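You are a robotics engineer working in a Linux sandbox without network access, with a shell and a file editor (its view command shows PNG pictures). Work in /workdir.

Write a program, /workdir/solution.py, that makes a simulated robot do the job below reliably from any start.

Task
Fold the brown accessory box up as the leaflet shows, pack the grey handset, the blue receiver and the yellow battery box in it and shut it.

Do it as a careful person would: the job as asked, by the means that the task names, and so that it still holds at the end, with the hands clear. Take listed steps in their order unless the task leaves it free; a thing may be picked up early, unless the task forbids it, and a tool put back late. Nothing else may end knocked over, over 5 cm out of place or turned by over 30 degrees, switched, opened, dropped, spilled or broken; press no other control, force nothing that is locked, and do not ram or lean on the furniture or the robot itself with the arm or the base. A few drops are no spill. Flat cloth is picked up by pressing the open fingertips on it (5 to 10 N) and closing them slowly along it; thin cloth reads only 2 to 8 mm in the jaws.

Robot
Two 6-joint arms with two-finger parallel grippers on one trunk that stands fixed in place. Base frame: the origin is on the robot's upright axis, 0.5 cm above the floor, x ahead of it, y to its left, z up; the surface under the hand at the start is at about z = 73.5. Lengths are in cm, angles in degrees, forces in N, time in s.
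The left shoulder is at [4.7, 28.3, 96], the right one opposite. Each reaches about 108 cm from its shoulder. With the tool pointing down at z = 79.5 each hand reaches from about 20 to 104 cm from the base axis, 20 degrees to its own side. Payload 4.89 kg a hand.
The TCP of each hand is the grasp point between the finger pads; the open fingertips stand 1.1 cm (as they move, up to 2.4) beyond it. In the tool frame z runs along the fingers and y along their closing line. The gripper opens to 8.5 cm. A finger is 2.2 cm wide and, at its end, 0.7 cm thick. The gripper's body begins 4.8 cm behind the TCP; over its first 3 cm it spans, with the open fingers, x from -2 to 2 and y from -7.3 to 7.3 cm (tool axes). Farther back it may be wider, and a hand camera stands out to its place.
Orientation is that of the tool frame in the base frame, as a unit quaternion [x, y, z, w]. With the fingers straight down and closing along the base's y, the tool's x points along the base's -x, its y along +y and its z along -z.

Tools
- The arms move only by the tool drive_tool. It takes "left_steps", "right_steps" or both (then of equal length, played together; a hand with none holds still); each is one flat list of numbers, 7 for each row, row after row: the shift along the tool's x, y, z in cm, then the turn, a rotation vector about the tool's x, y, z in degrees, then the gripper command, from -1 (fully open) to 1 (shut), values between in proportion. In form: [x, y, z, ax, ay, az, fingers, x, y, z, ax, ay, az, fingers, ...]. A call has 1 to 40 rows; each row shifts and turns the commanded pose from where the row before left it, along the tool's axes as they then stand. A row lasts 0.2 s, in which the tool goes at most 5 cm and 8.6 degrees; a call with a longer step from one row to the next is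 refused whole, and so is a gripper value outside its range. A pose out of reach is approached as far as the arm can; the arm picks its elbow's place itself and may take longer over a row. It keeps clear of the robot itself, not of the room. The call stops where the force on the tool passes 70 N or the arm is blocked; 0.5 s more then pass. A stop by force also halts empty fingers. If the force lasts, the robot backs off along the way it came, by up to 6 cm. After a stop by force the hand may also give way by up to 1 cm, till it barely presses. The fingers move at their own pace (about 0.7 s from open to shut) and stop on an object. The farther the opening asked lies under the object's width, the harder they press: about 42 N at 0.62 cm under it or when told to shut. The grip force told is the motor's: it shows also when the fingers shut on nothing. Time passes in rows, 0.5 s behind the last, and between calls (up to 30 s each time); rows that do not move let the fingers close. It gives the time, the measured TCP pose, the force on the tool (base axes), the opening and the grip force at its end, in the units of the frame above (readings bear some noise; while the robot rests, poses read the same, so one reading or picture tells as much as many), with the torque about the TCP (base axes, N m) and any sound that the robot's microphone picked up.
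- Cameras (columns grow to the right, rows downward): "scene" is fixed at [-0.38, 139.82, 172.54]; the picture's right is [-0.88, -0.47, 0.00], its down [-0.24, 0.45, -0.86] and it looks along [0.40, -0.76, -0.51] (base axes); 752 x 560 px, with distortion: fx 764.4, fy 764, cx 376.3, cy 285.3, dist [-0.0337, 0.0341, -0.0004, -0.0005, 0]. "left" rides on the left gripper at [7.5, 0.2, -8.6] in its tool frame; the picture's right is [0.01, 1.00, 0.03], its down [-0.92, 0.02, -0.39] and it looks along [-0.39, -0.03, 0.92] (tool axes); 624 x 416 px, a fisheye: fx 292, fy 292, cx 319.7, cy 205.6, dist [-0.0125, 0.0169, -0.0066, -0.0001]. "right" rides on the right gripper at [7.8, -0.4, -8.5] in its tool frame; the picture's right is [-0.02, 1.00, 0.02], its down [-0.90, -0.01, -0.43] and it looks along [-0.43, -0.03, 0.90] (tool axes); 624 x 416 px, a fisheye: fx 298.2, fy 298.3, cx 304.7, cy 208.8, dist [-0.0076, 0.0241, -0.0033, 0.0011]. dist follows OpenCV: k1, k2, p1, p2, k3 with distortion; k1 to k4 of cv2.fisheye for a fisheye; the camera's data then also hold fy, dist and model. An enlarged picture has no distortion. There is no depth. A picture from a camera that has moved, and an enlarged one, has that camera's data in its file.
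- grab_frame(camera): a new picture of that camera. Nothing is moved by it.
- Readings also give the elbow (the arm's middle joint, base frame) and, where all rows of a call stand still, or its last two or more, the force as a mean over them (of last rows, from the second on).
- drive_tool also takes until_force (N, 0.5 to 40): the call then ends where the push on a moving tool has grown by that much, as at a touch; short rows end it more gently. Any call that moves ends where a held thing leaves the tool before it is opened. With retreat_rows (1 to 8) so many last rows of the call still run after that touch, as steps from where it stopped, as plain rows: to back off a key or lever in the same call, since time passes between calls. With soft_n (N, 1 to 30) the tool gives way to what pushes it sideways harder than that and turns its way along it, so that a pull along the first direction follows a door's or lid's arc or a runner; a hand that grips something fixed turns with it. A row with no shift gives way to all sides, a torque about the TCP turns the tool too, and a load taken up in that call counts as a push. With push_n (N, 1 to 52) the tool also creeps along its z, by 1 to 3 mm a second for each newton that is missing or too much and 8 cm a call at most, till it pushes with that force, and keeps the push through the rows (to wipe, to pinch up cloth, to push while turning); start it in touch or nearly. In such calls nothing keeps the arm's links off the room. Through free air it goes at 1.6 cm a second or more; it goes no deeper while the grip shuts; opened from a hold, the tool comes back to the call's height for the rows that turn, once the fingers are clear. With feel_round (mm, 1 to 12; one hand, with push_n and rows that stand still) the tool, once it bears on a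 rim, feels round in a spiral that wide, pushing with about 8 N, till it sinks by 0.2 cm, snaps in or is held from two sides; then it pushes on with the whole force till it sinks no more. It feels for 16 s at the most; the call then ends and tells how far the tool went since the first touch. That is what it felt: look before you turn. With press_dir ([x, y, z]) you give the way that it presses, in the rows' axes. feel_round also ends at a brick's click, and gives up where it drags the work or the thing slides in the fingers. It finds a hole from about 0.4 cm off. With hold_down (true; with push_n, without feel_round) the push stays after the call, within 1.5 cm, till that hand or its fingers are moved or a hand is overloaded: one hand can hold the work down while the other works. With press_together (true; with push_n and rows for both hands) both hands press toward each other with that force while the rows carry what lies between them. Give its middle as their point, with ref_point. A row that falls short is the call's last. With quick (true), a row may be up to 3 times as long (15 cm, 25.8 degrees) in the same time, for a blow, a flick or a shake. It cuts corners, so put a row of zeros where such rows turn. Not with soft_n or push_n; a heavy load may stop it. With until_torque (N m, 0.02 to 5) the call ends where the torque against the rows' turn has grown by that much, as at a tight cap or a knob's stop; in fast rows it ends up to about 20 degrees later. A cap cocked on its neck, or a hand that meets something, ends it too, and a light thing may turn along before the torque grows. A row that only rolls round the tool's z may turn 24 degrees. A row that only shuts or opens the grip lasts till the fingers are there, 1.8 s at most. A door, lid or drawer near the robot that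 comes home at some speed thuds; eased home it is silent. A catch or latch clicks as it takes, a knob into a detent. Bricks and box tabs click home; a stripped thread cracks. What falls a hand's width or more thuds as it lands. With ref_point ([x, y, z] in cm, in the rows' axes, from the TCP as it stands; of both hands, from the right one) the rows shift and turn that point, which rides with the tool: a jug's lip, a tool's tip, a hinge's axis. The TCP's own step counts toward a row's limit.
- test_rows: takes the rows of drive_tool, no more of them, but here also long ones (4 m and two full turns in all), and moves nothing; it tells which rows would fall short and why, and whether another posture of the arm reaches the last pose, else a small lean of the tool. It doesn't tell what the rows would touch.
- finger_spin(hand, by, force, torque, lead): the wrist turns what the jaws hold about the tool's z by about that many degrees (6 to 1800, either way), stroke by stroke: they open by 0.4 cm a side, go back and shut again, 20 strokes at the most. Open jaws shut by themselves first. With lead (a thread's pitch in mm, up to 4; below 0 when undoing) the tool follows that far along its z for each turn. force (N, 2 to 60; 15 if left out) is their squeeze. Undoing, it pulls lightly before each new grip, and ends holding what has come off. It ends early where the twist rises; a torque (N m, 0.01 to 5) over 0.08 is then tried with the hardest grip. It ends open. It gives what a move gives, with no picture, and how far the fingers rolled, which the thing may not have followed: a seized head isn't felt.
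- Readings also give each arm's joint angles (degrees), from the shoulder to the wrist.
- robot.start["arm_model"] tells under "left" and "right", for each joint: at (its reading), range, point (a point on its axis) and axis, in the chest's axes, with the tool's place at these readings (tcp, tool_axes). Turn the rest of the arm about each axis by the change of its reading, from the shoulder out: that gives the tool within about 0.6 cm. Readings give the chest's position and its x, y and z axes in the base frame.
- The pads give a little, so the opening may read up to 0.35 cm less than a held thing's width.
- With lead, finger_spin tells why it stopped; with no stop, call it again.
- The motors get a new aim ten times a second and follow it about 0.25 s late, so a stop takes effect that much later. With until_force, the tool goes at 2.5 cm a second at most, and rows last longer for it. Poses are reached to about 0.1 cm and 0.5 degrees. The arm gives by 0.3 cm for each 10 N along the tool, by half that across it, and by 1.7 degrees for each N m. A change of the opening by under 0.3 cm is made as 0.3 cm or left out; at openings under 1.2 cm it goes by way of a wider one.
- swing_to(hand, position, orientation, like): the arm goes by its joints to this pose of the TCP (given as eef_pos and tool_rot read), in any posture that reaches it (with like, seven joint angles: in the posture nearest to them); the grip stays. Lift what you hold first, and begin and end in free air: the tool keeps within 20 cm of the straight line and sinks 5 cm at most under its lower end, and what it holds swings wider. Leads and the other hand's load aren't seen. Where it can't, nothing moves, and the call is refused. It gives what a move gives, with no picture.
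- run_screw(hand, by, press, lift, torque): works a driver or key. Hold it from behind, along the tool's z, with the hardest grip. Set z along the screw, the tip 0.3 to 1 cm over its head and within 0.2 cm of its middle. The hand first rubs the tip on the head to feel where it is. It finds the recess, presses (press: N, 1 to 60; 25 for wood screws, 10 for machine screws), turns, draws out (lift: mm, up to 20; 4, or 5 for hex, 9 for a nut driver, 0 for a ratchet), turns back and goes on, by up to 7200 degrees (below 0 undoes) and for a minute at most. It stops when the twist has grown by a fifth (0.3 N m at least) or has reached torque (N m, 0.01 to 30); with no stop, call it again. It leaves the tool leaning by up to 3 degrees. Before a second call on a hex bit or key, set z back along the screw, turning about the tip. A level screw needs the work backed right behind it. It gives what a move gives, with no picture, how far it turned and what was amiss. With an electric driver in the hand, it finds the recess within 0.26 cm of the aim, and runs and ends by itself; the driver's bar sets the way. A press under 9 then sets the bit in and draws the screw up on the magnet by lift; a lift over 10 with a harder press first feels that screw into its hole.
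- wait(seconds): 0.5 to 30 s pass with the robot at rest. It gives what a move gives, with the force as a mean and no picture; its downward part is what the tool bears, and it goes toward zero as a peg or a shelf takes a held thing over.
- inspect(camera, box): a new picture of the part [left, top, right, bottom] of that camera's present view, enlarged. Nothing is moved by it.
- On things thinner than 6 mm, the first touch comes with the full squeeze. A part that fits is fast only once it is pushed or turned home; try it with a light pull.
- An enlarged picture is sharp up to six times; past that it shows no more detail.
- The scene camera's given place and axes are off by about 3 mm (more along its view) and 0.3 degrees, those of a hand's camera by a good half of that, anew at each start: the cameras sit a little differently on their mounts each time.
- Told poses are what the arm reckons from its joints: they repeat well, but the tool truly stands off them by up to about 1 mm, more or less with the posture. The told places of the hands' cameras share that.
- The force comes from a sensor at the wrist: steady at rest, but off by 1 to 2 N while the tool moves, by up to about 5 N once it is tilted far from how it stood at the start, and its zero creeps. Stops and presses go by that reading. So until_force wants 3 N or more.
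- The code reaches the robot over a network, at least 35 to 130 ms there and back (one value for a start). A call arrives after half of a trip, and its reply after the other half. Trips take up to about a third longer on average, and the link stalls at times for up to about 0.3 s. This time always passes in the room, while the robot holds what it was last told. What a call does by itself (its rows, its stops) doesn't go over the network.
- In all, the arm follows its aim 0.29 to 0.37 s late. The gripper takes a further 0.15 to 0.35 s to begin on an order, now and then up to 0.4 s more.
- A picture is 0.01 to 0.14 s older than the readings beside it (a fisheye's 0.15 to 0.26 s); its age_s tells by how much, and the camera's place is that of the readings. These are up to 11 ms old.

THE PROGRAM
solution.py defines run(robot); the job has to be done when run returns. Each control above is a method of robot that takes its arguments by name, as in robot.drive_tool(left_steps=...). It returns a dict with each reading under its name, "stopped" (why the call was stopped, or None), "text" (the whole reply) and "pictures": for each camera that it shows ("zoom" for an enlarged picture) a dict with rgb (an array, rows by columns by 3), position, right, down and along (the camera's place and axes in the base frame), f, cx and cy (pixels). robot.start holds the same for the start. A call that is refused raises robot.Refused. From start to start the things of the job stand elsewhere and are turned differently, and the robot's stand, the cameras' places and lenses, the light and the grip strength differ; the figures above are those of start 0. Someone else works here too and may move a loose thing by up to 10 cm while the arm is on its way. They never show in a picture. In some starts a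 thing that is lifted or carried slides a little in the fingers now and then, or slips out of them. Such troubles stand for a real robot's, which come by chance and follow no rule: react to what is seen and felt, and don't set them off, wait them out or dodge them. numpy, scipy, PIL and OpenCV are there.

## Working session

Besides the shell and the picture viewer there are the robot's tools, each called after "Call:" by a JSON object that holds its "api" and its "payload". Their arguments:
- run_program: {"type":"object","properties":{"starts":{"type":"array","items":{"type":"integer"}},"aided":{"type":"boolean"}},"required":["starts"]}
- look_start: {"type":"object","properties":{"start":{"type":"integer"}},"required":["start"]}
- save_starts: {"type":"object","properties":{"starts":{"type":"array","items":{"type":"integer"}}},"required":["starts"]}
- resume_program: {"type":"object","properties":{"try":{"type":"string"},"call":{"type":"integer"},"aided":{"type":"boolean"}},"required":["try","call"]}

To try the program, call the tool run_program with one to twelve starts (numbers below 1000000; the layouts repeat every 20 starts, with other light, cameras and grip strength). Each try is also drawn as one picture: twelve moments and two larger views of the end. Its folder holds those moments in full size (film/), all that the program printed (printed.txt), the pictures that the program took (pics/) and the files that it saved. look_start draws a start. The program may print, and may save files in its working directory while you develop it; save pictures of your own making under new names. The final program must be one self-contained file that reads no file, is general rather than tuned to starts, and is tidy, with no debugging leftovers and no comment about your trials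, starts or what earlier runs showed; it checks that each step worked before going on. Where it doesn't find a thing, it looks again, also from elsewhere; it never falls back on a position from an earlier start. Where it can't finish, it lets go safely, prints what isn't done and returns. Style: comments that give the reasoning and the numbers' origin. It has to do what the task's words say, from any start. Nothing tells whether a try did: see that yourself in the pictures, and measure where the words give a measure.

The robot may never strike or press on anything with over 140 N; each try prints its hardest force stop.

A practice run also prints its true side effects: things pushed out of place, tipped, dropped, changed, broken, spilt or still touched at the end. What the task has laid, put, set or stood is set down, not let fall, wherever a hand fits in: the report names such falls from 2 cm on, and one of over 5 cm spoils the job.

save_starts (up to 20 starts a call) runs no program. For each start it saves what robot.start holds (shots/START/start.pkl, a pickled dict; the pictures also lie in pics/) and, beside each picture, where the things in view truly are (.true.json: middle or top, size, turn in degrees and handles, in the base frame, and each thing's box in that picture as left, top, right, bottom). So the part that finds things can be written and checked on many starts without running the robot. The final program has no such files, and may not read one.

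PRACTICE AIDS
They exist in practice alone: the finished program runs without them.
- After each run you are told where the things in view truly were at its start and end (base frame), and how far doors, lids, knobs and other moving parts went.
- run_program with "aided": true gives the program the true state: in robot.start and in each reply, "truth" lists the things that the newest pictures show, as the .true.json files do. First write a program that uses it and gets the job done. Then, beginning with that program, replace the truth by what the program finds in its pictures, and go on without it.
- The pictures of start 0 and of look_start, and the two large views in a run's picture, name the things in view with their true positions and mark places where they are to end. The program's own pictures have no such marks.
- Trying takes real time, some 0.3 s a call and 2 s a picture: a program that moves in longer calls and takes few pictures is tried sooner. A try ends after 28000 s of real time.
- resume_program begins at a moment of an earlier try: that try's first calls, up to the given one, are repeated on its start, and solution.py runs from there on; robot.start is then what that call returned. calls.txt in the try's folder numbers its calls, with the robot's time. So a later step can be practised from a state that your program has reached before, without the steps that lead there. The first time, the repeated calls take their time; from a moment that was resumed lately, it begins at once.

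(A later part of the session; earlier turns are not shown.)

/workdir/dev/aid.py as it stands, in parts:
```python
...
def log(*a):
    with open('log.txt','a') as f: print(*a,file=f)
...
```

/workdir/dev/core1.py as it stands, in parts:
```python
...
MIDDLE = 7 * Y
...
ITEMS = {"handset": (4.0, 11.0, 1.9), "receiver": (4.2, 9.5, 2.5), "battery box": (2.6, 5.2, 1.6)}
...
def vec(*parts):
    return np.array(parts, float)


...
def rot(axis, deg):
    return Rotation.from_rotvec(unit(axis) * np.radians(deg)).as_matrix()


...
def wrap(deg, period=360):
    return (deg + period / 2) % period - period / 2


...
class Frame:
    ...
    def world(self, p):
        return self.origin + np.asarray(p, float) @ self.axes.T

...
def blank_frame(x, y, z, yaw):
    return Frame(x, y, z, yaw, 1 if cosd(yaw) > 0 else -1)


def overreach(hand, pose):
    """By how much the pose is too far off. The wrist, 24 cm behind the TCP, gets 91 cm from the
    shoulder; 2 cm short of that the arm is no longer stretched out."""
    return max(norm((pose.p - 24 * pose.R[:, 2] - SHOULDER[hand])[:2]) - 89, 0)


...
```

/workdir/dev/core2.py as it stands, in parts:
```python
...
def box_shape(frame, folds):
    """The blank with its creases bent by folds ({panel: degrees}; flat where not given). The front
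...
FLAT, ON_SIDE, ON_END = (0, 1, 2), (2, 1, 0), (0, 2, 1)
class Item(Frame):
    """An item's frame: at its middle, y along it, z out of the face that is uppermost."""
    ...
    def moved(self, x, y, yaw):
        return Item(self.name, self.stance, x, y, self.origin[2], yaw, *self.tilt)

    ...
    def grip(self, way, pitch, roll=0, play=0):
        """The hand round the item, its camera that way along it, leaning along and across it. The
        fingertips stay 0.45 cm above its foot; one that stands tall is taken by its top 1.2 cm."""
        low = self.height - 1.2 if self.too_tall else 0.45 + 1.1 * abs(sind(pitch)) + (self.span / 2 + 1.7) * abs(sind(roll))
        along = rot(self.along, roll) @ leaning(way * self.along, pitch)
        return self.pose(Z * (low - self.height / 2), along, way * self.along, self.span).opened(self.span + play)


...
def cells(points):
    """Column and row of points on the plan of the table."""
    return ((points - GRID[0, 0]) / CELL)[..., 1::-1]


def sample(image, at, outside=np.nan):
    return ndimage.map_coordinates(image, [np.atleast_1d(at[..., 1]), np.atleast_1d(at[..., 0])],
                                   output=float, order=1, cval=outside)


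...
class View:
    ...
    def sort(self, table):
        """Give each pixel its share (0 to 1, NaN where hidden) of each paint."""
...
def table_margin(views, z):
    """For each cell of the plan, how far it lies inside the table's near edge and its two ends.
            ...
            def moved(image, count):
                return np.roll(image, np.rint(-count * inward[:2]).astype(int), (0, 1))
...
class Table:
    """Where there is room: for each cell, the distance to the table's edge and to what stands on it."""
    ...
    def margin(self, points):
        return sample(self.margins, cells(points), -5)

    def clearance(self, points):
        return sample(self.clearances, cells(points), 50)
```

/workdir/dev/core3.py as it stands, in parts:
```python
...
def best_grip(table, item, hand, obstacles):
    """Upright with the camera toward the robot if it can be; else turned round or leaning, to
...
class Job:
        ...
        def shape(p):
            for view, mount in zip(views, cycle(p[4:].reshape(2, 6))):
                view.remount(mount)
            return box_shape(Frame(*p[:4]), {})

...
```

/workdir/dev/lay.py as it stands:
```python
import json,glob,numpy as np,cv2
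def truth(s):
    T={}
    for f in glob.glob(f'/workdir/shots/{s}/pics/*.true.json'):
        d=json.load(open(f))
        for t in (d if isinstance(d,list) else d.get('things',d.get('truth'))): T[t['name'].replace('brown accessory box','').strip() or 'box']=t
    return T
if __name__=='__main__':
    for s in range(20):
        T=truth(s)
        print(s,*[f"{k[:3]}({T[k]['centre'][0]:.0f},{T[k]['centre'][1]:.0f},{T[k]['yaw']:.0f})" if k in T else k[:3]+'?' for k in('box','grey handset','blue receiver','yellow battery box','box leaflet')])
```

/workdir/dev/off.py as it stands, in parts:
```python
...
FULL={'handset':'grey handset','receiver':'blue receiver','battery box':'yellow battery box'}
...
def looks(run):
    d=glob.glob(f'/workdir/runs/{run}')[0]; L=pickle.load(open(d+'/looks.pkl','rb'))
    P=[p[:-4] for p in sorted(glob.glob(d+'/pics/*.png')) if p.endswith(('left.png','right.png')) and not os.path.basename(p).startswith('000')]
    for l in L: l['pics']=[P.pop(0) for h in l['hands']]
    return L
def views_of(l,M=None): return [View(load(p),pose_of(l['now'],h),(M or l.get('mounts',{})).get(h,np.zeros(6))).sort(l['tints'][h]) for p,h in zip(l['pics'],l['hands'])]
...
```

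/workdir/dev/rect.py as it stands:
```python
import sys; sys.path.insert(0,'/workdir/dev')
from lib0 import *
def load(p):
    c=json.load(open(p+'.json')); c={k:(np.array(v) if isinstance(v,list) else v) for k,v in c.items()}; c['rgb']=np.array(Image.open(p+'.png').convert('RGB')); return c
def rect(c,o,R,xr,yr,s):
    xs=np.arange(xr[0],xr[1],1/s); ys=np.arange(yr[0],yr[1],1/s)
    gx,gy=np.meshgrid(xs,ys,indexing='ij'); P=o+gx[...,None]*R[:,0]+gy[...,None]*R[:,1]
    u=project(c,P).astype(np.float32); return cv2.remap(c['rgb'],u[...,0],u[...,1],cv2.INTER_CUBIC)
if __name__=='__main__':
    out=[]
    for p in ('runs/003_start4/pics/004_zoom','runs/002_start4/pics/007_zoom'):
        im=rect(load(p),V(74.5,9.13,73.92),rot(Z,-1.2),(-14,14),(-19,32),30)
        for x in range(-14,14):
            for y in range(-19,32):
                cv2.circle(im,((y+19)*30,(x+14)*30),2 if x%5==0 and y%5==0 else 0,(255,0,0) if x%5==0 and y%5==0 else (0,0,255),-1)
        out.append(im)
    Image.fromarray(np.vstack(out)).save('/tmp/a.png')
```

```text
truly, at the start (base frame, cm): brown accessory box middle [70.5, -13.0, 73.6], turned 123.0 degrees; grey handset middle [75.7, -40.9, 74.4], turned 17.0 degrees; brown accessory box inside top [70.4, -13.1, 73.7], turned 123.0 degrees; blue receiver middle [59.2, -40.1, 74.7], turned 90.0 degrees; yellow battery box middle [66.9, 7.8, 74.2], turned -5.0 degrees; brown accessory box left lid wing middle [59.0, -32.2, 73.6], turned to 0.0 degrees (shut 90.0, open 0.0); brown accessory box left back ear middle [67.9, -27.5, 73.6], turned to 0.0 degrees (shut 90.0, open 0.0); brown accessory box right side middle [64.7, -4.0, 73.6], turned to 0.0 degrees (shut 90.0, open 0.0); brown accessory box lid middle [53.9, -23.9, 73.6], turned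 to 0.0 degrees (shut 90.0, open 0.0); brown accessory box lid flap middle [46.1, -29.0, 73.6], turned to 0.0 degrees (shut 90.0, open 0.0); brown accessory box right front ear middle [73.4, 1.7, 73.6], turned to -0.0 degrees (shut 90.0, open 0.0); brown accessory box right back ear middle [56.2, -9.6, 73.6], turned to 0.0 degrees (shut 90.0, open 0.0); brown accessory box back wall middle [62.0, -18.6, 73.6], turned to -0.0 degrees (shut 90.0, open 0.0); brown accessory box left side middle [76.4, -21.9, 73.6], turned to 0.0 degrees (shut 90.0, open 0.0); brown accessory box right lid wing middle [48.3, -15.9, 73.6], turned to 0.0 degrees (shut 90.0, open 0.0); brown accessory box front wall middle [79.1, -7.4, 73.6], turned to -0.0 degrees (shut 90.0, open 0.0)
truly, at the end (base frame, cm): brown accessory box middle [63.8, 5.0, 73.6], turned 177.0 degrees; brown accessory box inside top [63.7, 4.8, 73.7], turned 177.0 degrees; brown accessory box wall top middle [64.1, 12.8, 77.7], turned to 88.8 degrees (shut 90.0, open 0.0); brown accessory box front wall middle [64.1, 13.2, 75.6], turned to 89.2 degrees (shut 90.0, open 0.0); brown accessory box lid flap middle [64.1, 12.0, 76.7], turned to 87.8 degrees (shut 90.0, open 0.0); brown accessory box inner wall middle [64.1, 12.4, 75.7], turned to 90.2 degrees (shut 90.0, open 0.0); brown accessory box right lid wing middle [55.5, 5.0, 76.5], turned to 89.8 degrees (shut 90.0, open 0.0); brown accessory box right side middle [55.1, 5.4, 75.6], turned to 89.1 degrees (shut 90.0, open 0.0); brown accessory box lid middle [63.7, 4.2, 78.0], turned to 90.8 degrees (shut 90.0, open 0.0); brown accessory box back wall middle [63.4, -3.3, 75.6], turned to 86.6 degrees (shut 90.0, open 0.0); brown accessory box left lid wing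 middle [71.9, 4.2, 76.5], turned to 91.3 degrees (shut 90.0, open 0.0); brown accessory box left side middle [72.4, 4.6, 75.6], turned to 88.9 degrees (shut 90.0, open 0.0)
truly, parts that move: brown accessory box left lid wing turns from 90 (shut) to 0 (open) degrees: 0 at the start, 0 to 157.5 on the way, 91.3 at the end; brown accessory box left back ear turns from 90 (shut) to 0 (open) degrees: 0 at the start, -71 to 149.7 on the way, 89.2 at the end; brown accessory box right side turns from 90 (shut) to 0 (open) degrees: 0 at the start, 0 to 156.6 on the way, 89.1 at the end; brown accessory box lid turns from 90 (shut) to 0 (open) degrees: 0 at the start, -0.8 to 90.8 on the way, 90.8 at the end; brown accessory box lid flap turns from 90 (shut) to 0 (open) degrees: 0 at the start, 0 to 106 on the way, 87.8 at the end; brown accessory box right front ear turns from 90 (shut) to 0 (open) degrees: -0 at the start, -65.2 to 150.6 on the way, 89.5 at the end; brown accessory box right back ear turns from 90 (shut) to 0 (open) degrees: 0 at the start, -65.1 to 149.9 on the way, 89.2 at the end; brown accessory box back wall turns from 90 (shut) to 0 (open) degrees: -0 at the start, -0.2 to 90.6 on the way, 86.6 at the end
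The box is folded, packed and shut.

start 50: the program ran to its end; ended at 524 s after 319 calls; force stops 0; side effects: none; picture: runs/039_start50/film.png
truly, at the start (base frame, cm): brown accessory box middle [58.3, 6.8, 74.0], turned -1.0 degrees; grey handset middle [80.9, -5.7, 74.8], turned -132.0 degrees; brown accessory box inside top [58.3, 6.9, 74.2], turned -1.0 degrees; blue receiver middle [68.0, -32.4, 75.1], turned 96.0 degrees; yellow battery box middle [55.0, 44.6, 74.7], turned -158.0 degrees; brown accessory box inner wall middle [57.9, -8.2, 74.0], turned to 0.0 degrees (shut 90.0, open 0.0); box leaflet middle [84.1, 26.1, 87.1], turned -80.0 degrees; brown accessory box wall top middle [58.0, -5.9, 74.0], turned to 0.0 degrees (shut 90.0, open 0.0); brown accessory box right lid wing middle [68.5, 26.7, 74.0], turned to 0.0 degrees (shut 90.0, open 0.0); brown accessory box lid middle [58.7, 26.7, 74.0], turned to 0.0 degrees (shut 90.0, open 0.0); brown accessory box front wall middle [58.0, -3.5, 74.0], turned to -0.0 degrees (shut 90.0, open 0.0); brown accessory box lid flap middle [59.0, 35.9, 74.0], turned to 0.0 degrees (shut 90.0, open 0.0); brown accessory box left front ear middle [47.3, -3.4, 74.0], turned to -0.0 degrees (shut 90.0, open 0.0); brown accessory box right front ear middle [68.7, -3.9, 74.0], turned to -0.0 degrees (shut 90.0, open 0.0); brown accessory box back wall middle [58.5, 17.0, 74.0], turned to -0.0 degrees (shut 90.0, open 0.0); brown accessory box right back ear middle [69.2, 16.7, 74.0], turned to 0.0 degrees (shut 90.0, open 0.0)
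truly, at the end (base frame, cm): brown accessory box middle [62.4, -4.0, 74.0], turned 8.0 degrees; brown accessory box inside top [62.4, -3.9, 74.2], turned 8.0 degrees; blue receiver middle [61.0, -6.8, 75.4], turned 98.0 degrees; brown accessory box wall top middle [63.5, -11.8, 78.1], turned to 88.6 degrees (shut 90.0, open 0.0); brown accessory box front wall middle [63.6, -12.1, 76.1], turned to 89.2 degrees (shut 90.0, open 0.0); brown accessory box lid flap middle [63.4, -11.0, 77.0], turned to 87.5 degrees (shut 90.0, open 0.0); box leaflet middle [84.1, 26.1, 87.1], turned -80.0 degrees; brown accessory box left side middle [53.8, -5.2, 76.1], turned to 89.1 degrees (shut 90.0, open 0.0); brown accessory box left lid wing middle [54.3, -4.8, 76.8], turned to 90.3 degrees (shut 90.0, open 0.0); brown accessory box lid middle [62.3, -3.3, 78.4], turned to 91.3 degrees (shut 90.0, open 0.0); brown accessory box back wall middle [61.3, 4.2, 76.1], turned to 86.7 degrees (shut 90.0, open 0.0); brown accessory box right side middle [71.0, -2.8, 76.1], turned to 89.0 degrees (shut 90.0, open 0.0)
truly, parts that move: brown accessory box inner wall turns from 90 (shut) to 0 (open) degrees: 0 at the start, 0 to 129 on the way, 90.4 at the end; brown accessory box wall top turns from 90 (shut) to 0 (open) degrees: 0 at the start, 0 to 90.7 on the way, 88.6 at the end; brown accessory box right lid wing turns from 90 (shut) to 0 (open) degrees: 0 at the start, 0 to 159.8 on the way, 93.1 at the end; brown accessory box lid turns from 90 (shut) to 0 (open) degrees: 0 at the start, -0.1 to 91.3 on the way, 91.3 at the end; brown accessory box front wall turns from 90 (shut) to 0 (open) degrees: -0 at the start, -0.1 to 90.7 on the way, 89.2 at the end; brown accessory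 box lid flap turns from 90 (shut) to 0 (open) degrees: 0 at the start, 0 to 109.7 on the way, 87.5 at the end; brown accessory box left front ear turns from 90 (shut) to 0 (open) degrees: -0 at the start, -67.4 to 151 on the way, 89.5 at the end; brown accessory box right front ear turns from 90 (shut) to 0 (open) degrees: -0 at the start, -70.9 to 149 on the way, 89.5 at the end
The box is folded, packed and shut.

start 30: the program ran to its end; ended at 536 s after 317 calls; force stops 0; side effects: none; picture: runs/039_start30/film.png
truly, at the start (base frame, cm): brown accessory box middle [58.3, 6.8, 74.5], turned -1.0 degrees; grey handset middle [80.9, -5.7, 75.3], turned -132.0 degrees; brown accessory box inside top [58.3, 6.9, 74.6], turned -1.0 degrees; blue receiver middle [68.0, -32.4, 75.6], turned 96.0 degrees; yellow battery box middle [55.0, 44.6, 75.1], turned -158.0 degrees; brown accessory box inner wall middle [57.9, -8.2, 74.5], turned to 0.0 degrees (shut 90.0, open 0.0); brown accessory box wall top middle [58.0, -5.9, 74.5], turned to 0.0 degrees (shut 90.0, open 0.0); brown accessory box front wall middle [58.0, -3.5, 74.5], turned to -0.0 degrees (shut 90.0, open 0.0); brown accessory box lid flap middle [59.0, 35.9, 74.5], turned to 0.0 degrees (shut 90.0, open 0.0); brown accessory box right front ear middle [68.7, -3.9, 74.5], turned to -0.0 degrees (shut 90.0, open 0.0); brown accessory box lid middle [58.7, 26.7, 74.5], turned to 0.0 degrees (shut 90.0, open 0.0); brown accessory box left front ear middle [47.3, -3.4, 74.5], turned to -0.0 degrees (shut 90.0, open 0.0); brown accessory box left lid wing middle [49.0, 27.2, 74.5], turned to 0.0 degrees (shut 90.0, open 0.0); brown accessory box right lid wing middle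 [68.5, 26.7, 74.5], turned to 0.0 degrees (shut 90.0, open 0.0); box leaflet middle [84.1, 26.1, 87.6], turned -80.0 degrees; brown accessory box back wall middle [58.5, 17.0, 74.5], turned to -0.0 degrees (shut 90.0, open 0.0)
truly, at the end (base frame, cm): brown accessory box inside top [62.5, -4.2, 74.6], turned 11.0 degrees; blue receiver middle [61.1, -7.2, 75.9], turned 101.0 degrees; brown accessory box wall top middle [63.9, -12.1, 78.6], turned to 88.8 degrees (shut 90.0, open 0.0); brown accessory box front wall middle [64.0, -12.4, 76.5], turned to 89.2 degrees (shut 90.0, open 0.0); brown accessory box lid flap middle [63.8, -11.3, 77.2], turned to 86.9 degrees (shut 90.0, open 0.0); box leaflet middle [84.1, 26.1, 87.6], turned -80.0 degrees; brown accessory box left side middle [54.0, -6.0, 76.5], turned to 89.1 degrees (shut 90.0, open 0.0); brown accessory box left lid wing middle [54.4, -5.4, 77.2], turned to 90.2 degrees (shut 90.0, open 0.0); brown accessory box lid middle [62.4, -3.7, 78.7], turned to 92.2 degrees (shut 90.0, open 0.0); brown accessory box back wall middle [61.0, 3.8, 76.5], turned to 86.8 degrees (shut 90.0, open 0.0); brown accessory box left back ear middle [54.8, 2.2, 76.5], turned to 89.2 degrees (shut 90.0, open 0.0); brown accessory box right side middle [71.0, -2.8, 76.5], turned to 89.1 degrees (shut 90.0, open 0.0)
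truly, parts that move: brown accessory box inner wall turns from 90 (shut) to 0 (open) degrees: 0 at the start, 0 to 127.9 on the way, 90.2 at the end; brown accessory box wall top turns from 90 (shut) to 0 (open) degrees: 0 at the start, 0 to 90.8 on the way, 88.8 at the end; brown accessory box front wall turns from 90 (shut) to 0 (open) degrees: -0 at the start, -0.1 to 90.7 on the way, 89.2 at the end; brown accessory box lid flap turns from 90 (shut) to 0 (open) degrees: 0 at the start, 0 to 109.6 on the way, 86.9 at the end; brown accessory box right front ear turns from 90 (shut) to 0 (open) degrees: -0 at the start, -70.3 to 148.8 on the way, 89.5 at the end; brown accessory box lid turns from 90 (shut) to 0 (open) degrees: 0 at the start, -0.1 to 92.2 on the way, 92.2 at the end; brown accessory box left front ear turns from 90 (shut) to 0 (open) degrees: -0 at the start, -67.9 to 149.8 on the way, 89.5 at the end; brown accessory box left lid wing turns from 90 (shut) to 0 (open) degrees: 0 at the start, 0 to 157.3 on the way, 90.2 at the end
The box is folded, packed and shut.
```

```bash
cd /workdir && cp dev/core2.py dev/core2_v7.txt && cp dev/core3.py dev/core3_v7.txt; for s in 40 45 47; do echo "### $s"; grep -B7 -A4 'AGAIN' runs/039_start$s/log.txt | cut -c1-200; done; for d in runs/039*; do grep -c goal $d/log.txt; done | xargs; grep -h 'AGAIN \[' runs/039*/log.txt; grep -h '^  item' runs/039*/log.txt | awk '{print $(NF-1), $NF, $2}' | sort -n | head -8;  grep -h '^  item' runs/039*/log.txt | awk '{print $NF, $(NF-1), $2}' | sort -n | head -8
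```

```text
### 40
  item handset [ 77.26 -34.12 153.47] 0.82 0.97
187 pick 306s rF[0.3 1.0 1.4] w6.04 
188 pick 308s rF[0.0 0.9 1.2] w6.04 
189 pick 310s rF[-0.5 0.6 1.5] w4.0 
190 carry 311s rF[-0.6 0.7 0.0] w4.0 
191 carry 312s rF[0.0 -0.4 0.5] w3.64  stopped in row 5 (right hand): the held thing left the tool; the commanded pose is now the measured one
192 carry 315s lF[0.2 0.5 -0.2] w8.52 rF[-0.1 0.8 0.8] w3.64 
  AGAIN the handset slipped out of the fingers
193 let_go 317s lF[0.4 0.2 -0.2] w8.52 rF[-0.2 0.1 0.7] w4.45 
194 let_go 319s lF[-0.1 0.4 0.3] w8.52 rF[-0.3 -0.3 1.0] w4.45 
195 hover 322s lF[-0.1 0.7 -0.2] w8.52 rF[-0.1 0.5 1.0] w8.52 
196 wait 324s lF[-0.4 0.8 -0.1] w8.52 rF[-0.3 0.6 1.0] w8.52 
--
  item receiver [ 63.02 -35.79 139.54] 0.83 0.96
230 pick 371s rF[-0.7 0.4 1.1] w6.2 
231 pick 374s rF[0.5 0.1 1.6] w6.2 
232 pick 376s rF[0.0 0.1 1.6] w4.2 
233 carry 377s rF[-0.3 0.1 0.0] w4.2 
234 carry 379s rF[-0.4 -0.3 1.4] w3.96  stopped in row 6 (right hand): the held thing left the tool; the commanded pose is now the measured one
235 carry 381s lF[-0.1 0.5 0.0] w8.52 rF[-0.7 0.3 1.3] w3.96 
  AGAIN the receiver slipped out of the fingers
236 let_go 382s lF[0.2 0.2 -0.4] w8.52 rF[-0.3 -0.3 1.4] w4.76 
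237 let_go 385s lF[0.0 0.3 -0.1] w8.52 rF[-0.4 0.6 0.8] w4.76 
238 hover 388s lF[0.0 0.2 0.4] w8.52 rF[-0.5 0.7 1.4] w8.52 
239 wait 389s lF[0.0 1.0 0.1] w8.52 rF[-0.5 0.6 1.4] w8.52 
### 45
226 approach 362s rF[0.2 -0.4 -0.1] w8.51 
227 wait 364s lF[-0.4 0.0 0.1] w8.51 rF[-0.1 -0.5 -0.1] w8.51 
  item receiver [ 71.4  -33.7   90.75] 0.89 0.98
229 pick 365s rF[0.5 -0.9 0.8] w6.23 
230 pick 368s rF[0.3 0.0 0.5] w6.23 
231 pick 369s rF[0.4 -0.5 0.5] w3.91 
232 pick 371s rF[0.4 -0.1 0.4] w3.61 
  AGAIN the fingers did not get hold of the receiver
233 let_go 373s lF[-0.2 0.0 -0.9] w8.51 rF[0.1 -0.7 0.1] w4.45 
234 let_go 376s lF[-0.3 0.3 -1.2] w8.51 rF[0.1 -0.3 -0.5] w4.45 
235 hover 379s lF[-0.1 0.7 0.0] w8.51 rF[0.8 -0.3 0.5] w8.51 
236 wait 380s lF[-0.3 0.5 -0.7] w8.51 rF[0.8 -0.8 0.4] w8.51 
### 47
217 wait 349s lF[0.3 0.3 0.0] w8.53 rF[-0.1 -0.3 0.1] w8.53 
  item receiver [ 87.14 -25.85  31.85] 0.89 0.98
219 pick 352s rF[0.4 -0.2 0.1] w6.26 
220 pick 354s rF[0.0 0.0 0.4] w6.26 
221 pick 356s rF[-0.2 -0.2 0.7] w4.22 
222 carry 357s rF[0.4 -0.2 -0.1] w3.88  stopped in row 2 (right hand): the held thing left the tool; the commanded pose is now the measured one
223 carry 358s lF[-0.5 0.4 -0.3] w8.53 rF[0.2 0.4 -0.5] w3.88 
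  AGAIN the receiver slipped out of the fingers
224 let_go 359s lF[-0.3 0.4 -0.3] w8.53 rF[0.1 -0.1 0.0] w4.69 
225 let_go 362s lF[-0.2 0.3 -0.4] w8.53 rF[0.0 -0.1 -0.2] w4.69 
226 hover 365s lF[-0.3 0.2 -0.2] w8.53 rF[0.5 -0.1 -0.4] w8.53 
227 wait 366s lF[-0.7 0.1 -0.2] w8.53 rF[0.4 -0.5 -0.1] w8.53 
3 2 2 2 2 2 2 2 2 2 2 3
0.67 0.65 battery
0.68 0.66 battery
0.72 0.69 receiver
0.73 0.74 battery
0.73 0.74 receiver
0.73 0.78 receiver
0.73 0.85 receiver
0.75 0.75 battery
0.56 0.83 handset
0.6 0.85 handset
0.64 0.77 handset
0.65 0.67 battery
0.66 0.68 battery
0.69 0.72 receiver
0.7 0.81 receiver
0.71 0.89 handset
```

View /workdir/runs/039_start40/film.png

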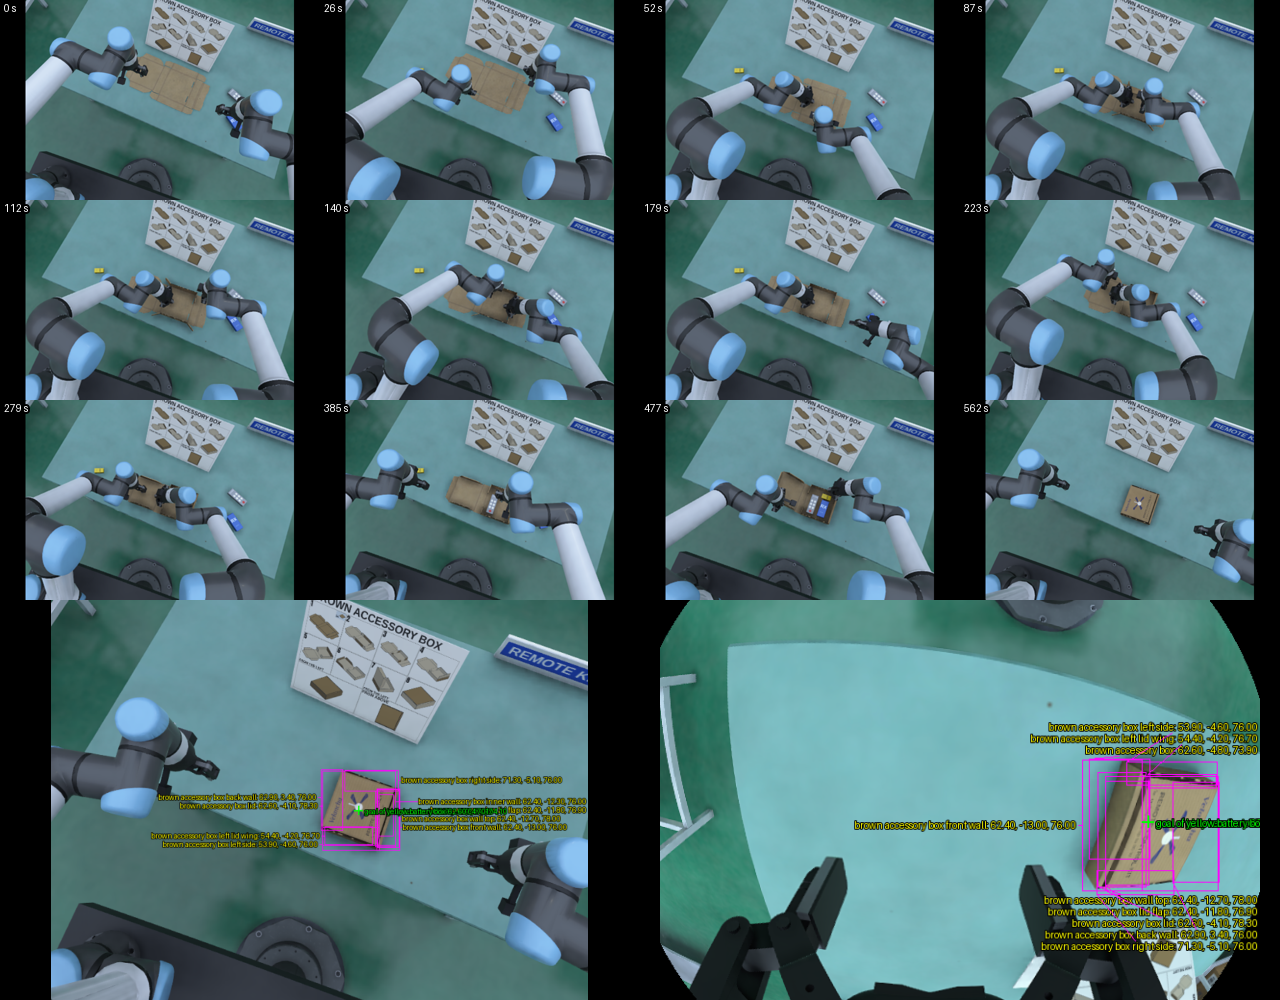

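```bash
cd /workdir && python3 - <<'EOF'
import glob,re,pickle,numpy as np
rows=[]
for f in sorted(glob.glob('runs/03[1-9]*/log.txt')):
    for l in open(f):
        if l.startswith('  set down'):
            v=[float(x) for x in re.findall(r'-?\d+\.?\d*(?:e-?\d+)?',l)]
            rows.append((v[2],f[5:16],v))
rows.sort(); print(len(rows)); print(*rows[:3],sep='\n'); print(*rows[-14:],sep='\n'); print(np.percentile([r[0] for r in rows],[10,50,90]))
for s in (40,45,47):
    L=pickle.load(open(f'runs/039_start{s}/looks.pkl','rb')); prev={}
    for l in L:
        for k,v in l['items'].items():
            p=np.round(v[1:],1)
            if k not in prev or np.abs(p-prev[k])[:2].max()>1: print(s,l['n'],k,v[0],p,'box',np.round(l['box'],1))
            prev[k]=p
EOF
grep -l 'left the tool' runs/0[23]*/log.txt | while read f; do grep -H 'carry.*left the tool' $f | cut -c1-120; done
```

```text
170
(-0.22, '036_start14', [0.18, 0.11, -0.22, 0.1, 0.6, 0.5])
(-0.17, '033_start14', [0.05, -0.02, -0.17, 0.3, 0.6, 1.1])
(-0.17, '036_start9/', [-0.01, 0.02, -0.17, 0.1, 0.0, -0.3])
(0.37, '038_start27', [-0.11, 0.22, 0.37, 0.0, -0.1, 1.0])
(0.39, '039_start45', [-0.03, -0.0, 0.39, 1.3, -0.6, 0.8])
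(0.42, '038_start22', [-0.01, -0.05, 0.42, -0.3, -0.1, -0.9])
(0.45, '038_start27', [-0.05, 0.08, 0.45, 0.8, 0.4, 0.0])
(0.47, '038_start24', [-0.04, -0.01, 0.47, -0.3, -0.4, -0.1])
(0.48, '033_start16', [0.08, 0.01, 0.48, -1.0, 0.2, 1.2])
(0.51, '038_start27', [0.04, 0.1, 0.51, -0.6, -0.6, 0.0])
(0.56, '038_start24', [0.01, -0.0, 0.56, -0.6, -0.4, -0.3])
(0.71, '039_start48', [0.01, 0.02, 0.71, 1.0, 1.8, 2.3])
(0.88, '038_start21', [0.02, 0.02, 0.88, -0.4, -0.2, 0.7])
(0.88, '038_start24', [0.1, 0.07, 0.88, -0.1, 0.0, 0.0])
(0.92, '038_start24', [-0.04, -0.0, 0.92, -0.9, 0.2, 1.0])
(0.94, '038_start27', [0.08, 0.07, 0.94, -0.5, 0.2, 1.4])
(4.0, '038_start21', [-0.08, -0.03, 4.0, 0.2, -0.7, 1.1])
[-0.06   0.05   0.291]
40 12 handset (0, 1, 2) [ 77.7 -34.5  74.9 155.3   0.    0. ] box [ 73.   -0.8  74.  354.1]
40 12 receiver (0, 1, 2) [ 63.2 -36.   75.2 139.6   0.    0. ] box [ 73.   -0.8  74.  354.1]
40 12 battery box (0, 1, 2) [67.1 45.9 74.8 20.9  0.   0. ] box [ 73.   -0.8  74.  354.1]
40 211 handset (0, 1, 2) [ 76.2 -32.   74.8 147.7   0.    0. ] box [62.8 -4.4 73.8 -1.6]
40 229 handset (0, 1, 2) [61.9 -0.6 75.1 88.4  0.   0. ] box [62.8 -4.4 73.8 -1.6]
40 254 receiver (0, 1, 2) [ 62.2 -29.   75.  119.9   0.    0. ] box [62.8 -4.4 73.8 -1.6]
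40 272 receiver (0, 1, 2) [61.2 -6.9 75.4 88.1  0.   0. ] box [62.8 -4.4 73.8 -1.6]
40 289 battery box (0, 1, 2) [68.2 -7.  74.9  1.4  0.   0. ] box [62.8 -4.4 73.8 -1.6]
45 12 handset (0, 1, 2) [ 54.1 -29.8  75.6 118.6   0.    0. ] box [68.4 -6.6 74.7 11.9]
45 12 receiver (0, 1, 2) [ 71.  -33.9  75.9  90.5   0.    0. ] box [68.4 -6.6 74.7 11.9]
45 12 battery box (0, 1, 2) [65.4 28.6 75.5 48.9  0.   0. ] box [68.4 -6.6 74.7 11.9]
45 39 battery box (0, 1, 2) [65.4 42.6 75.8 -0.3  0.   0. ] box [68.5 -6.6 75.  11.9]
45 228 handset (0, 1, 2) [61.3  5.3 76.2 89.4  0.   0. ] box [62.3  1.6 75.  -0.4]
45 251 receiver (0, 1, 2) [ 78.1 -36.2  76.6  90.9   0.    0. ] box [62.3  1.6 75.  -0.4]
45 269 receiver (0, 1, 2) [60.8 -1.  76.5 90.1  0.   0. ] box [62.3  1.6 75.  -0.4]
45 286 battery box (0, 1, 2) [67.9 -0.7 76.1  0.   0.   0. ] box [62.3  1.6 75.  -0.4]
47 12 handset (0, 1, 2) [ 57.5 -42.8  75.3  93.6   0.    0. ] box [ 62.3 -20.8  74.3  14.5]
47 12 receiver (0, 1, 2) [ 86.8 -25.7  75.6  31.9   0.    0. ] box [ 62.3 -20.8  74.3  14.5]
47 12 battery box (0, 1, 2) [ 64.2  13.3  75.1 -70.6   0.    0. ] box [ 62.3 -20.8  74.3  14.5]
47 39 battery box (0, 1, 2) [64.4 36.4 75.1  0.4  0.   0. ] box [ 62.5 -20.9  74.3  14.5]
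47 218 handset (0, 1, 2) [61.4 -0.6 75.5 89.5  0.   0. ] box [62.6 -4.3 74.3 -0.4]
47 260 receiver (0, 1, 2) [61.1 -6.9 75.8 89.8  0.   0. ] box [62.6 -4.3 74.3 -0.4]
47 277 battery box (0, 1, 2) [68.  -6.7 75.4 -0.6  0.   0. ] box [62.6 -4.3 74.3 -0.4]
runs/033_start17/log.txt:218 carry 365s rF[0.6 0.9 -0.5] w3.96  stopped in row 2 (right hand): the held thing left the t
runs/033_start9/log.txt:134 carry 209s lF[0.1 -0.1 0.0] w4.76  stopped in row 8 (left hand): the held thing left the too
runs/036_start2/log.txt:189 carry 306s rF[-0.9 -0.2 -0.2] w3.63  stopped in row 9 (right hand): the held thing left the 
runs/039_start40/log.txt:191 carry 312s rF[0.0 -0.4 0.5] w3.64  stopped in row 5 (right hand): the held thing left the t
runs/039_start40/log.txt:234 carry 379s rF[-0.4 -0.3 1.4] w3.96  stopped in row 6 (right hand): the held thing left the 
runs/039_start47/log.txt:222 carry 357s rF[0.4 -0.2 -0.1] w3.88  stopped in row 2 (right hand): the held thing left the 
```

```bash
cd /workdir && ls runs/038_start24 runs/039_start48; grep -rl -i 'fall\|fell' runs/038_start24/*.txt runs/039_start40/*.txt; grep -B12 -A3 'set down \[0.01 0.02 0.71' runs/039_start48/log.txt | cut -c1-160; tail -5 runs/039_start48/calls.txt | cut -c1-200
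```

```text
runs/038_start24:
calls.txt
film
film.png
log.txt
looks.pkl
pics
printed.txt
solution.py
truth.jsonl

runs/039_start48:
calls.txt
film
film.png
log.txt
looks.pkl
pics
printed.txt
solution.py
truth.jsonl
197 approach 328s rF[-0.2 -0.1 0.4] w8.51 
198 wait 329s lF[-0.9 -0.9 -1.0] w8.51 rF[-0.5 -0.2 0.2] w8.51 
  item handset [ 66.41 -32.57  74.  ] 0.91 1.0
200 pick 331s rF[-0.1 0.0 0.7] w6.04 
201 pick 333s rF[-0.5 0.4 0.7] w6.04 
202 pick 335s rF[-0.1 -0.2 0.7] w3.99 
203 carry 336s rF[0.0 0.2 -0.4] w3.99 
204 carry 339s rF[-0.2 0.1 -0.1] w3.99 
205 wait 340s lF[-0.2 -0.5 -0.8] w8.51 rF[0.1 -0.2 -0.5] w3.99 
  confirm [0.23 0.04 0.  ] 0.16 0.99
207 lower 343s rF[0.6 -0.5 3.1] w3.99 
208 lower 344s rF[-0.3 0.0 0.8] w3.99  stopped in row 4 (right hand): the force on the tool changed by as much as was asked; the commanded pose now lies on the 
  set down [0.01 0.02 0.71] [1.  1.8 2.3]
209 move_item 346s rF[0.1 0.2 0.3] w4.65 
210 move_item 347s rF[0.3 -0.1 0.1] w8.51 
211 wait 348s lF[-0.5 -0.8 -0.7] w8.51 rF[0.1 0.0 0.1] w8.51 
303 498.2 s grab_frame
304 499.5 s drive_tool
305 500.5 s drive_tool
306 504.0 s drive_tool
307 514.6 s wait
```

```bash
cd /workdir && cat > dev/t14.py <<'EOF'
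from off import *
from multiprocessing import Pool
runs={}
for r in sorted(glob.glob('runs/03[3689]_*')): runs[int(r.split('start')[1])%20]=r
def one(k):
    r=runs[k]; L=looks(r[5:]); l=next(l for l in L if len(l['items'])==3); last=L[-1]
    V=sum([views_of(x,last.get('mounts')) for x in L[:2]],[]); z=last['z']
    def it(n,v): 
        v=[x for x in v if not isinstance(x,tuple)]; return Item(n,FLAT,v[0],v[1],z+ITEMS[n][2]/2,v[3])
    items={n:it(n,v) for n,v in l['items'].items()}; box=blank_frame(*l['box'])
    T=Table(V,z,box_shape(box,{})+[i.shape[0] for i in items.values()]); rng=np.random.default_rng(k); out=f'{k:2d} '
    end=blank_frame(*last['box'])
    for n,i in items.items():
        res=[]
        for t in range(25):
            p=i.origin+(rot(Z,rng.uniform(0,360))@X*rng.uniform(4,10) if t else 0); j=i.moved(*p[:2],i.yaw)
            if t and (T.margin(j.outline).min()<0 or T.clearance(j.outline).min()<=0): continue
            hand='left' if p[1]+end.origin[1]/2>0 else 'right'
            g=j.grip(*best_grip(T,j,hand,np.zeros((1,3))))
            bulk=vec((10,2,-9),(10,-2,-9),(-5.5,0,-10),(0,7,-3),(0,-7,-3))@g.R.T+g.p
            res.append((overreach(hand,g),T.clearance(bulk).min()))
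        res=np.array(res); out+=f"| {n[:4]} {i.origin[:2].round()} far {np.mean(res[1:,0]>2):.2f} max{res[:,0].max():.1f} tight {np.mean(res[1:,1]<1):.2f} "
    return out
with Pool(2) as P: print('\n'.join(P.map(one,sorted(runs))))
EOF
time python3 dev/t14.py
python3 - <<'EOF'
import glob,json,numpy as np
# observed moves by the other person (aided runs)
for r in sorted(glob.glob('/workdir/runs/03[1-6]_*')):
    prev={}
    held=set(int(l.split()[0]) for l in open(r+'/log.txt') if l[0].isdigit() and l.split()[1] in('carry','lower','move_item','set_down'))
    for l in open(r+'/truth.jsonl'):
        d=json.loads(l)
        for t in d['r'].get('truth') or []:
            if t['name'] in('grey handset','blue receiver','yellow battery box'):
                p=np.array(t['centre']); q=prev.get(t['name'])
                if q and 2<np.linalg.norm(p-q[0])<11 and abs(p[2]-q[0][2])<.2 and not any(q[2]<=n<=d['n'] for n in held): print(r[-11:],t['name'],q[0][:2],'->',p[:2],round(np.linalg.norm(p-q[0]),1),t['yaw']-q[1],q[2],d['n'])
                prev[t['name']]=(p,t['yaw'],d['n'])
EOF
```

```text
 0 | hand [ 78. -35.] far 0.00 max0.0 tight 0.00 | rece [ 63. -36.] far 0.00 max0.0 tight 0.00 | batt [67. 46.] far 0.00 max0.0 tight 0.00 
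 1 | hand [ 83. -35.] far 0.00 max0.0 tight 0.16 | rece [ 59. -35.] far 0.00 max0.0 tight 0.00 | batt [93. 17.] far 0.00 max1.3 tight 0.04 
 2 | hand [ 86. -33.] far 0.00 max0.0 tight 0.00 | rece [ 60. -25.] far 0.00 max0.0 tight 0.00 | batt [64. 38.] far 0.00 max0.0 tight 0.00 
 3 | hand [82. -6.] far 0.00 max0.0 tight 0.00 | rece [ 70. -26.] far 0.00 max0.0 tight 0.00 | batt [71. 49.] far 0.00 max0.0 tight 0.00 
 4 | hand [ 68. -26.] far 0.00 max0.0 tight 0.00 | rece [ 63. -40.] far 0.00 max0.0 tight 0.00 | batt [84. 49.] far 0.00 max0.0 tight 0.00 
 5 | hand [ 54. -30.] far 0.00 max0.0 tight 0.00 | rece [ 71. -34.] far 0.00 max0.0 tight 0.00 | batt [65. 29.] far 0.00 max0.0 tight 0.00 
 6 | hand [ 97. -19.] far 0.21 max5.0 tight 0.17 | rece [ 82. -24.] far 0.00 max0.0 tight 0.00 | batt [88. 51.] far 0.00 max0.1 tight 0.00 
 7 | hand [ 57. -43.] far 0.00 max0.0 tight 0.00 | rece [ 87. -26.] far 0.00 max0.0 tight 0.06 | batt [64. 13.] far 0.00 max0.0 tight 0.00 
 8 | hand [ 66. -33.] far 0.00 max0.0 tight 0.00 | rece [ 54. -46.] far 0.00 max0.0 tight 0.00 | batt [59. 18.] far 0.00 max0.0 tight 0.00 
 9 | hand [ 76. -41.] far 0.00 max0.0 tight 0.04 | rece [ 59. -40.] far 0.00 max0.0 tight 0.00 | batt [67.  8.] far 0.00 max0.0 tight 0.00 
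10 | hand [81. -6.] far 0.00 max0.0 tight 0.16 | rece [ 68. -33.] far 0.00 max0.0 tight 0.00 | batt [55. 45.] far 0.00 max0.0 tight 0.00 
11 | hand [ 89. -32.] far 0.00 max0.0 tight 0.00 | rece [ 74. -37.] far 0.00 max0.0 tight 0.00 | batt [67. 44.] far 0.00 max0.0 tight 0.00 
12 | hand [ 63. -44.] far 0.00 max0.0 tight 0.00 | rece [ 89. -26.] far 0.00 max0.0 tight 0.00 | batt [71. 18.] far 0.00 max0.0 tight 0.04 
13 | hand [ 55. -53.] far 0.00 max0.0 tight 0.00 | rece [ 58. -35.] far 0.00 max0.0 tight 0.00 | batt [84. 28.] far 0.00 max0.0 tight 0.00 
14 | hand [ 59. -37.] far 0.00 max0.0 tight 0.00 | rece [ 80. -29.] far 0.00 max0.0 tight 0.10 | batt [62. 19.] far 0.00 max0.0 tight 0.00 
15 | hand [ 55. -40.] far 0.00 max0.0 tight 0.00 | rece [ 70. -46.] far 0.00 max0.0 tight 0.00 | batt [64. 40.] far 0.00 max0.0 tight 0.00 
16 | hand [ 59. -33.] far 0.00 max0.0 tight 0.00 | rece [ 90. -11.] far 0.00 max0.1 tight 0.00 | batt [69. 54.] far 0.00 max0.0 tight 0.00 
17 | hand [ 63. -51.] far 0.00 max0.0 tight 0.00 | rece [ 54. -47.] far 0.00 max0.0 tight 0.00 | batt [49. -7.] far 0.00 max0.0 tight 0.00 
18 | hand [ 86. -50.] far 0.00 max0.0 tight 0.04 | rece [ 60. -44.] far 0.00 max0.0 tight 0.00 | batt [72. 22.] far 0.00 max0.0 tight 0.00 
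19 | hand [ 79. -38.] far 0.00 max0.0 tight 0.00 | rece [ 70. -52.] far 0.00 max0.0 tight 0.00 | batt [91. 37.] far 0.00 max0.0 tight 0.00 
031_start10 grey handset [61.   0.5] -> [61.8 -4.3] 4.9 4.0 270 271
031_start10 blue receiver [61.4 -5.5] -> [62.1 -9.8] 4.4 1.0 270 271
031_start10 yellow battery box [68.8 -4.6] -> [69.6 -8.7] 4.2 -1.0 270 271
/032_start9 blue receiver [ 59.2 -40.1] -> [ 50.3 -41.4] 9.0 1.0 23 24
/033_start1 yellow battery box [93.1 17.4] -> [92.9 25.7] 8.3 -2.0 309 310
/033_start8 yellow battery box [59.1 18. ] -> [51.6 19.7] 7.7 3.0 22 23
036_start14 yellow battery box [62.5 19.6] -> [68.4 21. ] 6.1 0.0 40 41
036_start18 yellow battery box [71.6 21.7] -> [72.2 13.4] 8.3 1.0 234 235
/036_start3 grey handset [ 81.4 -34.9] -> [ 89.5 -30. ] 9.5 0.0 197 198
real	0m14.420s
user	0m25.550s
sys	0m0.283s
```

```bash
cd /workdir && cat dev/lay.py | head -20; python3 - <<'EOF'
import sys; sys.path.insert(0,'dev')
from off import *
runs={}
for r in sorted(glob.glob('runs/03[3689]_*')): runs[int(r.split('start')[1])%20]=r
for k in range(20):
    T={}
    for f in glob.glob(f'shots/{k}/pics/*.true.json'):
        d=json.load(open(f))
        for t in (d if isinstance(d,list) else d.get('things',d.get('truth'))): T[t['name']]=t
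    L=looks(runs[k][5:]); l=next(l for l in L if len(l['items'])==3); V=sum([views_of(x) for x in L[:2]],[]); m=table_margin(V,L[-1]['z'])
    f=T.get('box leaflet'); b=blank_frame(*l['box'])
    print(k,'blank',np.round(l['box'][:2]),round(wrap(l['box'][3])),'mid',b.world(MIDDLE)[:2].round(),'leaf',f and (np.round(f['centre'][:2]),f['yaw']),'edge',(60-sample(m,cells(vec((60,-30,0),(60,30,0))))).round(),'end',np.round(L[-1]['box'][:2]),round(wrap(L[-1]['box'][3])),[n for n in T if 'brown' not in n and n not in list(FULL.values())+['box leaflet']])
EOF
```

```text
import json,glob,numpy as np,cv2
def truth(s):
    T={}
    for f in glob.glob(f'/workdir/shots/{s}/pics/*.true.json'):
        d=json.load(open(f))
        for t in (d if isinstance(d,list) else d.get('things',d.get('truth'))): T[t['name'].replace('brown accessory box','').strip() or 'box']=t
    return T
if __name__=='__main__':
    for s in range(20):
        T=truth(s)
        print(s,*[f"{k[:3]}({T[k]['centre'][0]:.0f},{T[k]['centre'][1]:.0f},{T[k]['yaw']:.0f})" if k in T else k[:3]+'?' for k in('box','grey handset','blue receiver','yellow battery box','box leaflet')])
0 blank [73. -1.] -6 mid [74.  6.] leaf None edge [45. 49.] end [63. -4.] -1 []
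1 blank [66. -0.] -138 mid [70. -5.] leaf None edge [50. 52.] end [67.  7.] 179 []
2 blank [68. -2.] -1 mid [68.  5.] leaf None edge [53. 47.] end [66. -4.] 0 []
3 blank [64.  6.] 32 mid [61. 12.] leaf None edge [53. 46.] end [64.  1.] 1 []
4 blank [75.  9.] -1 mid [75. 16.] leaf None edge [53. 51.] end [68. -4.] -1 []
5 blank [68. -7.] 12 mid [67.  0.] leaf None edge [46. 43.] end [63.  1.] 1 []
6 blank [72.  4.] 42 mid [67.  9.] leaf None edge [58. 51.] end [70. -5.] 1 []
7 blank [ 62. -21.] 14 mid [ 61. -14.] leaf None edge [44. 43.] end [63. -4.] 2 []
8 blank [62. -9.] -31 mid [65. -3.] leaf None edge [42. 47.] end [63. -2.] 0 []
9 blank [ 70. -13.] 123 mid [ 65. -17.] leaf None edge [43. 50.] end [64.  5.] 178 []
10 blank [58.  7.] -1 mid [58. 14.] leaf (array([84., 26.]), -80.0) edge [50. 45.] end [62. -4.] 8 []
11 blank [75. -5.] 38 mid [71.  1.] leaf None edge [53. 52.] end [69. -4.] 4 []
12 blank [ 64. -12.] 42 mid [59. -7.] leaf None edge [50. 45.] end [64. -5.] 4 []
13 blank [ 71. -20.] 25 mid [ 68. -14.] leaf None edge [49. 56.] end [67. -9.] -1 []
14 blank [69. -2.] 134 mid [63. -7.] leaf None edge [43. 46.] end [63.  8.] 177 []
15 blank [64. -9.] 3 mid [64. -2.] leaf None edge [45. 49.] end [63. -5.] 2 []
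16 blank [67.  5.] 5 mid [66. 12.] leaf None edge [44. 48.] end [63. -1.] 1 []
17 blank [ 65. -21.] -4 mid [ 65. -14.] leaf None edge [40. 46.] end [63. -5.] 2 []
18 blank [67. -7.] 158 mid [ 64. -14.] leaf None edge [47. 50.] end [65. -2.] 177 []
19 blank [75. -7.] -12 mid [76. -0.] leaf None edge [57. 53.] end [71. -6.] 1 []
```

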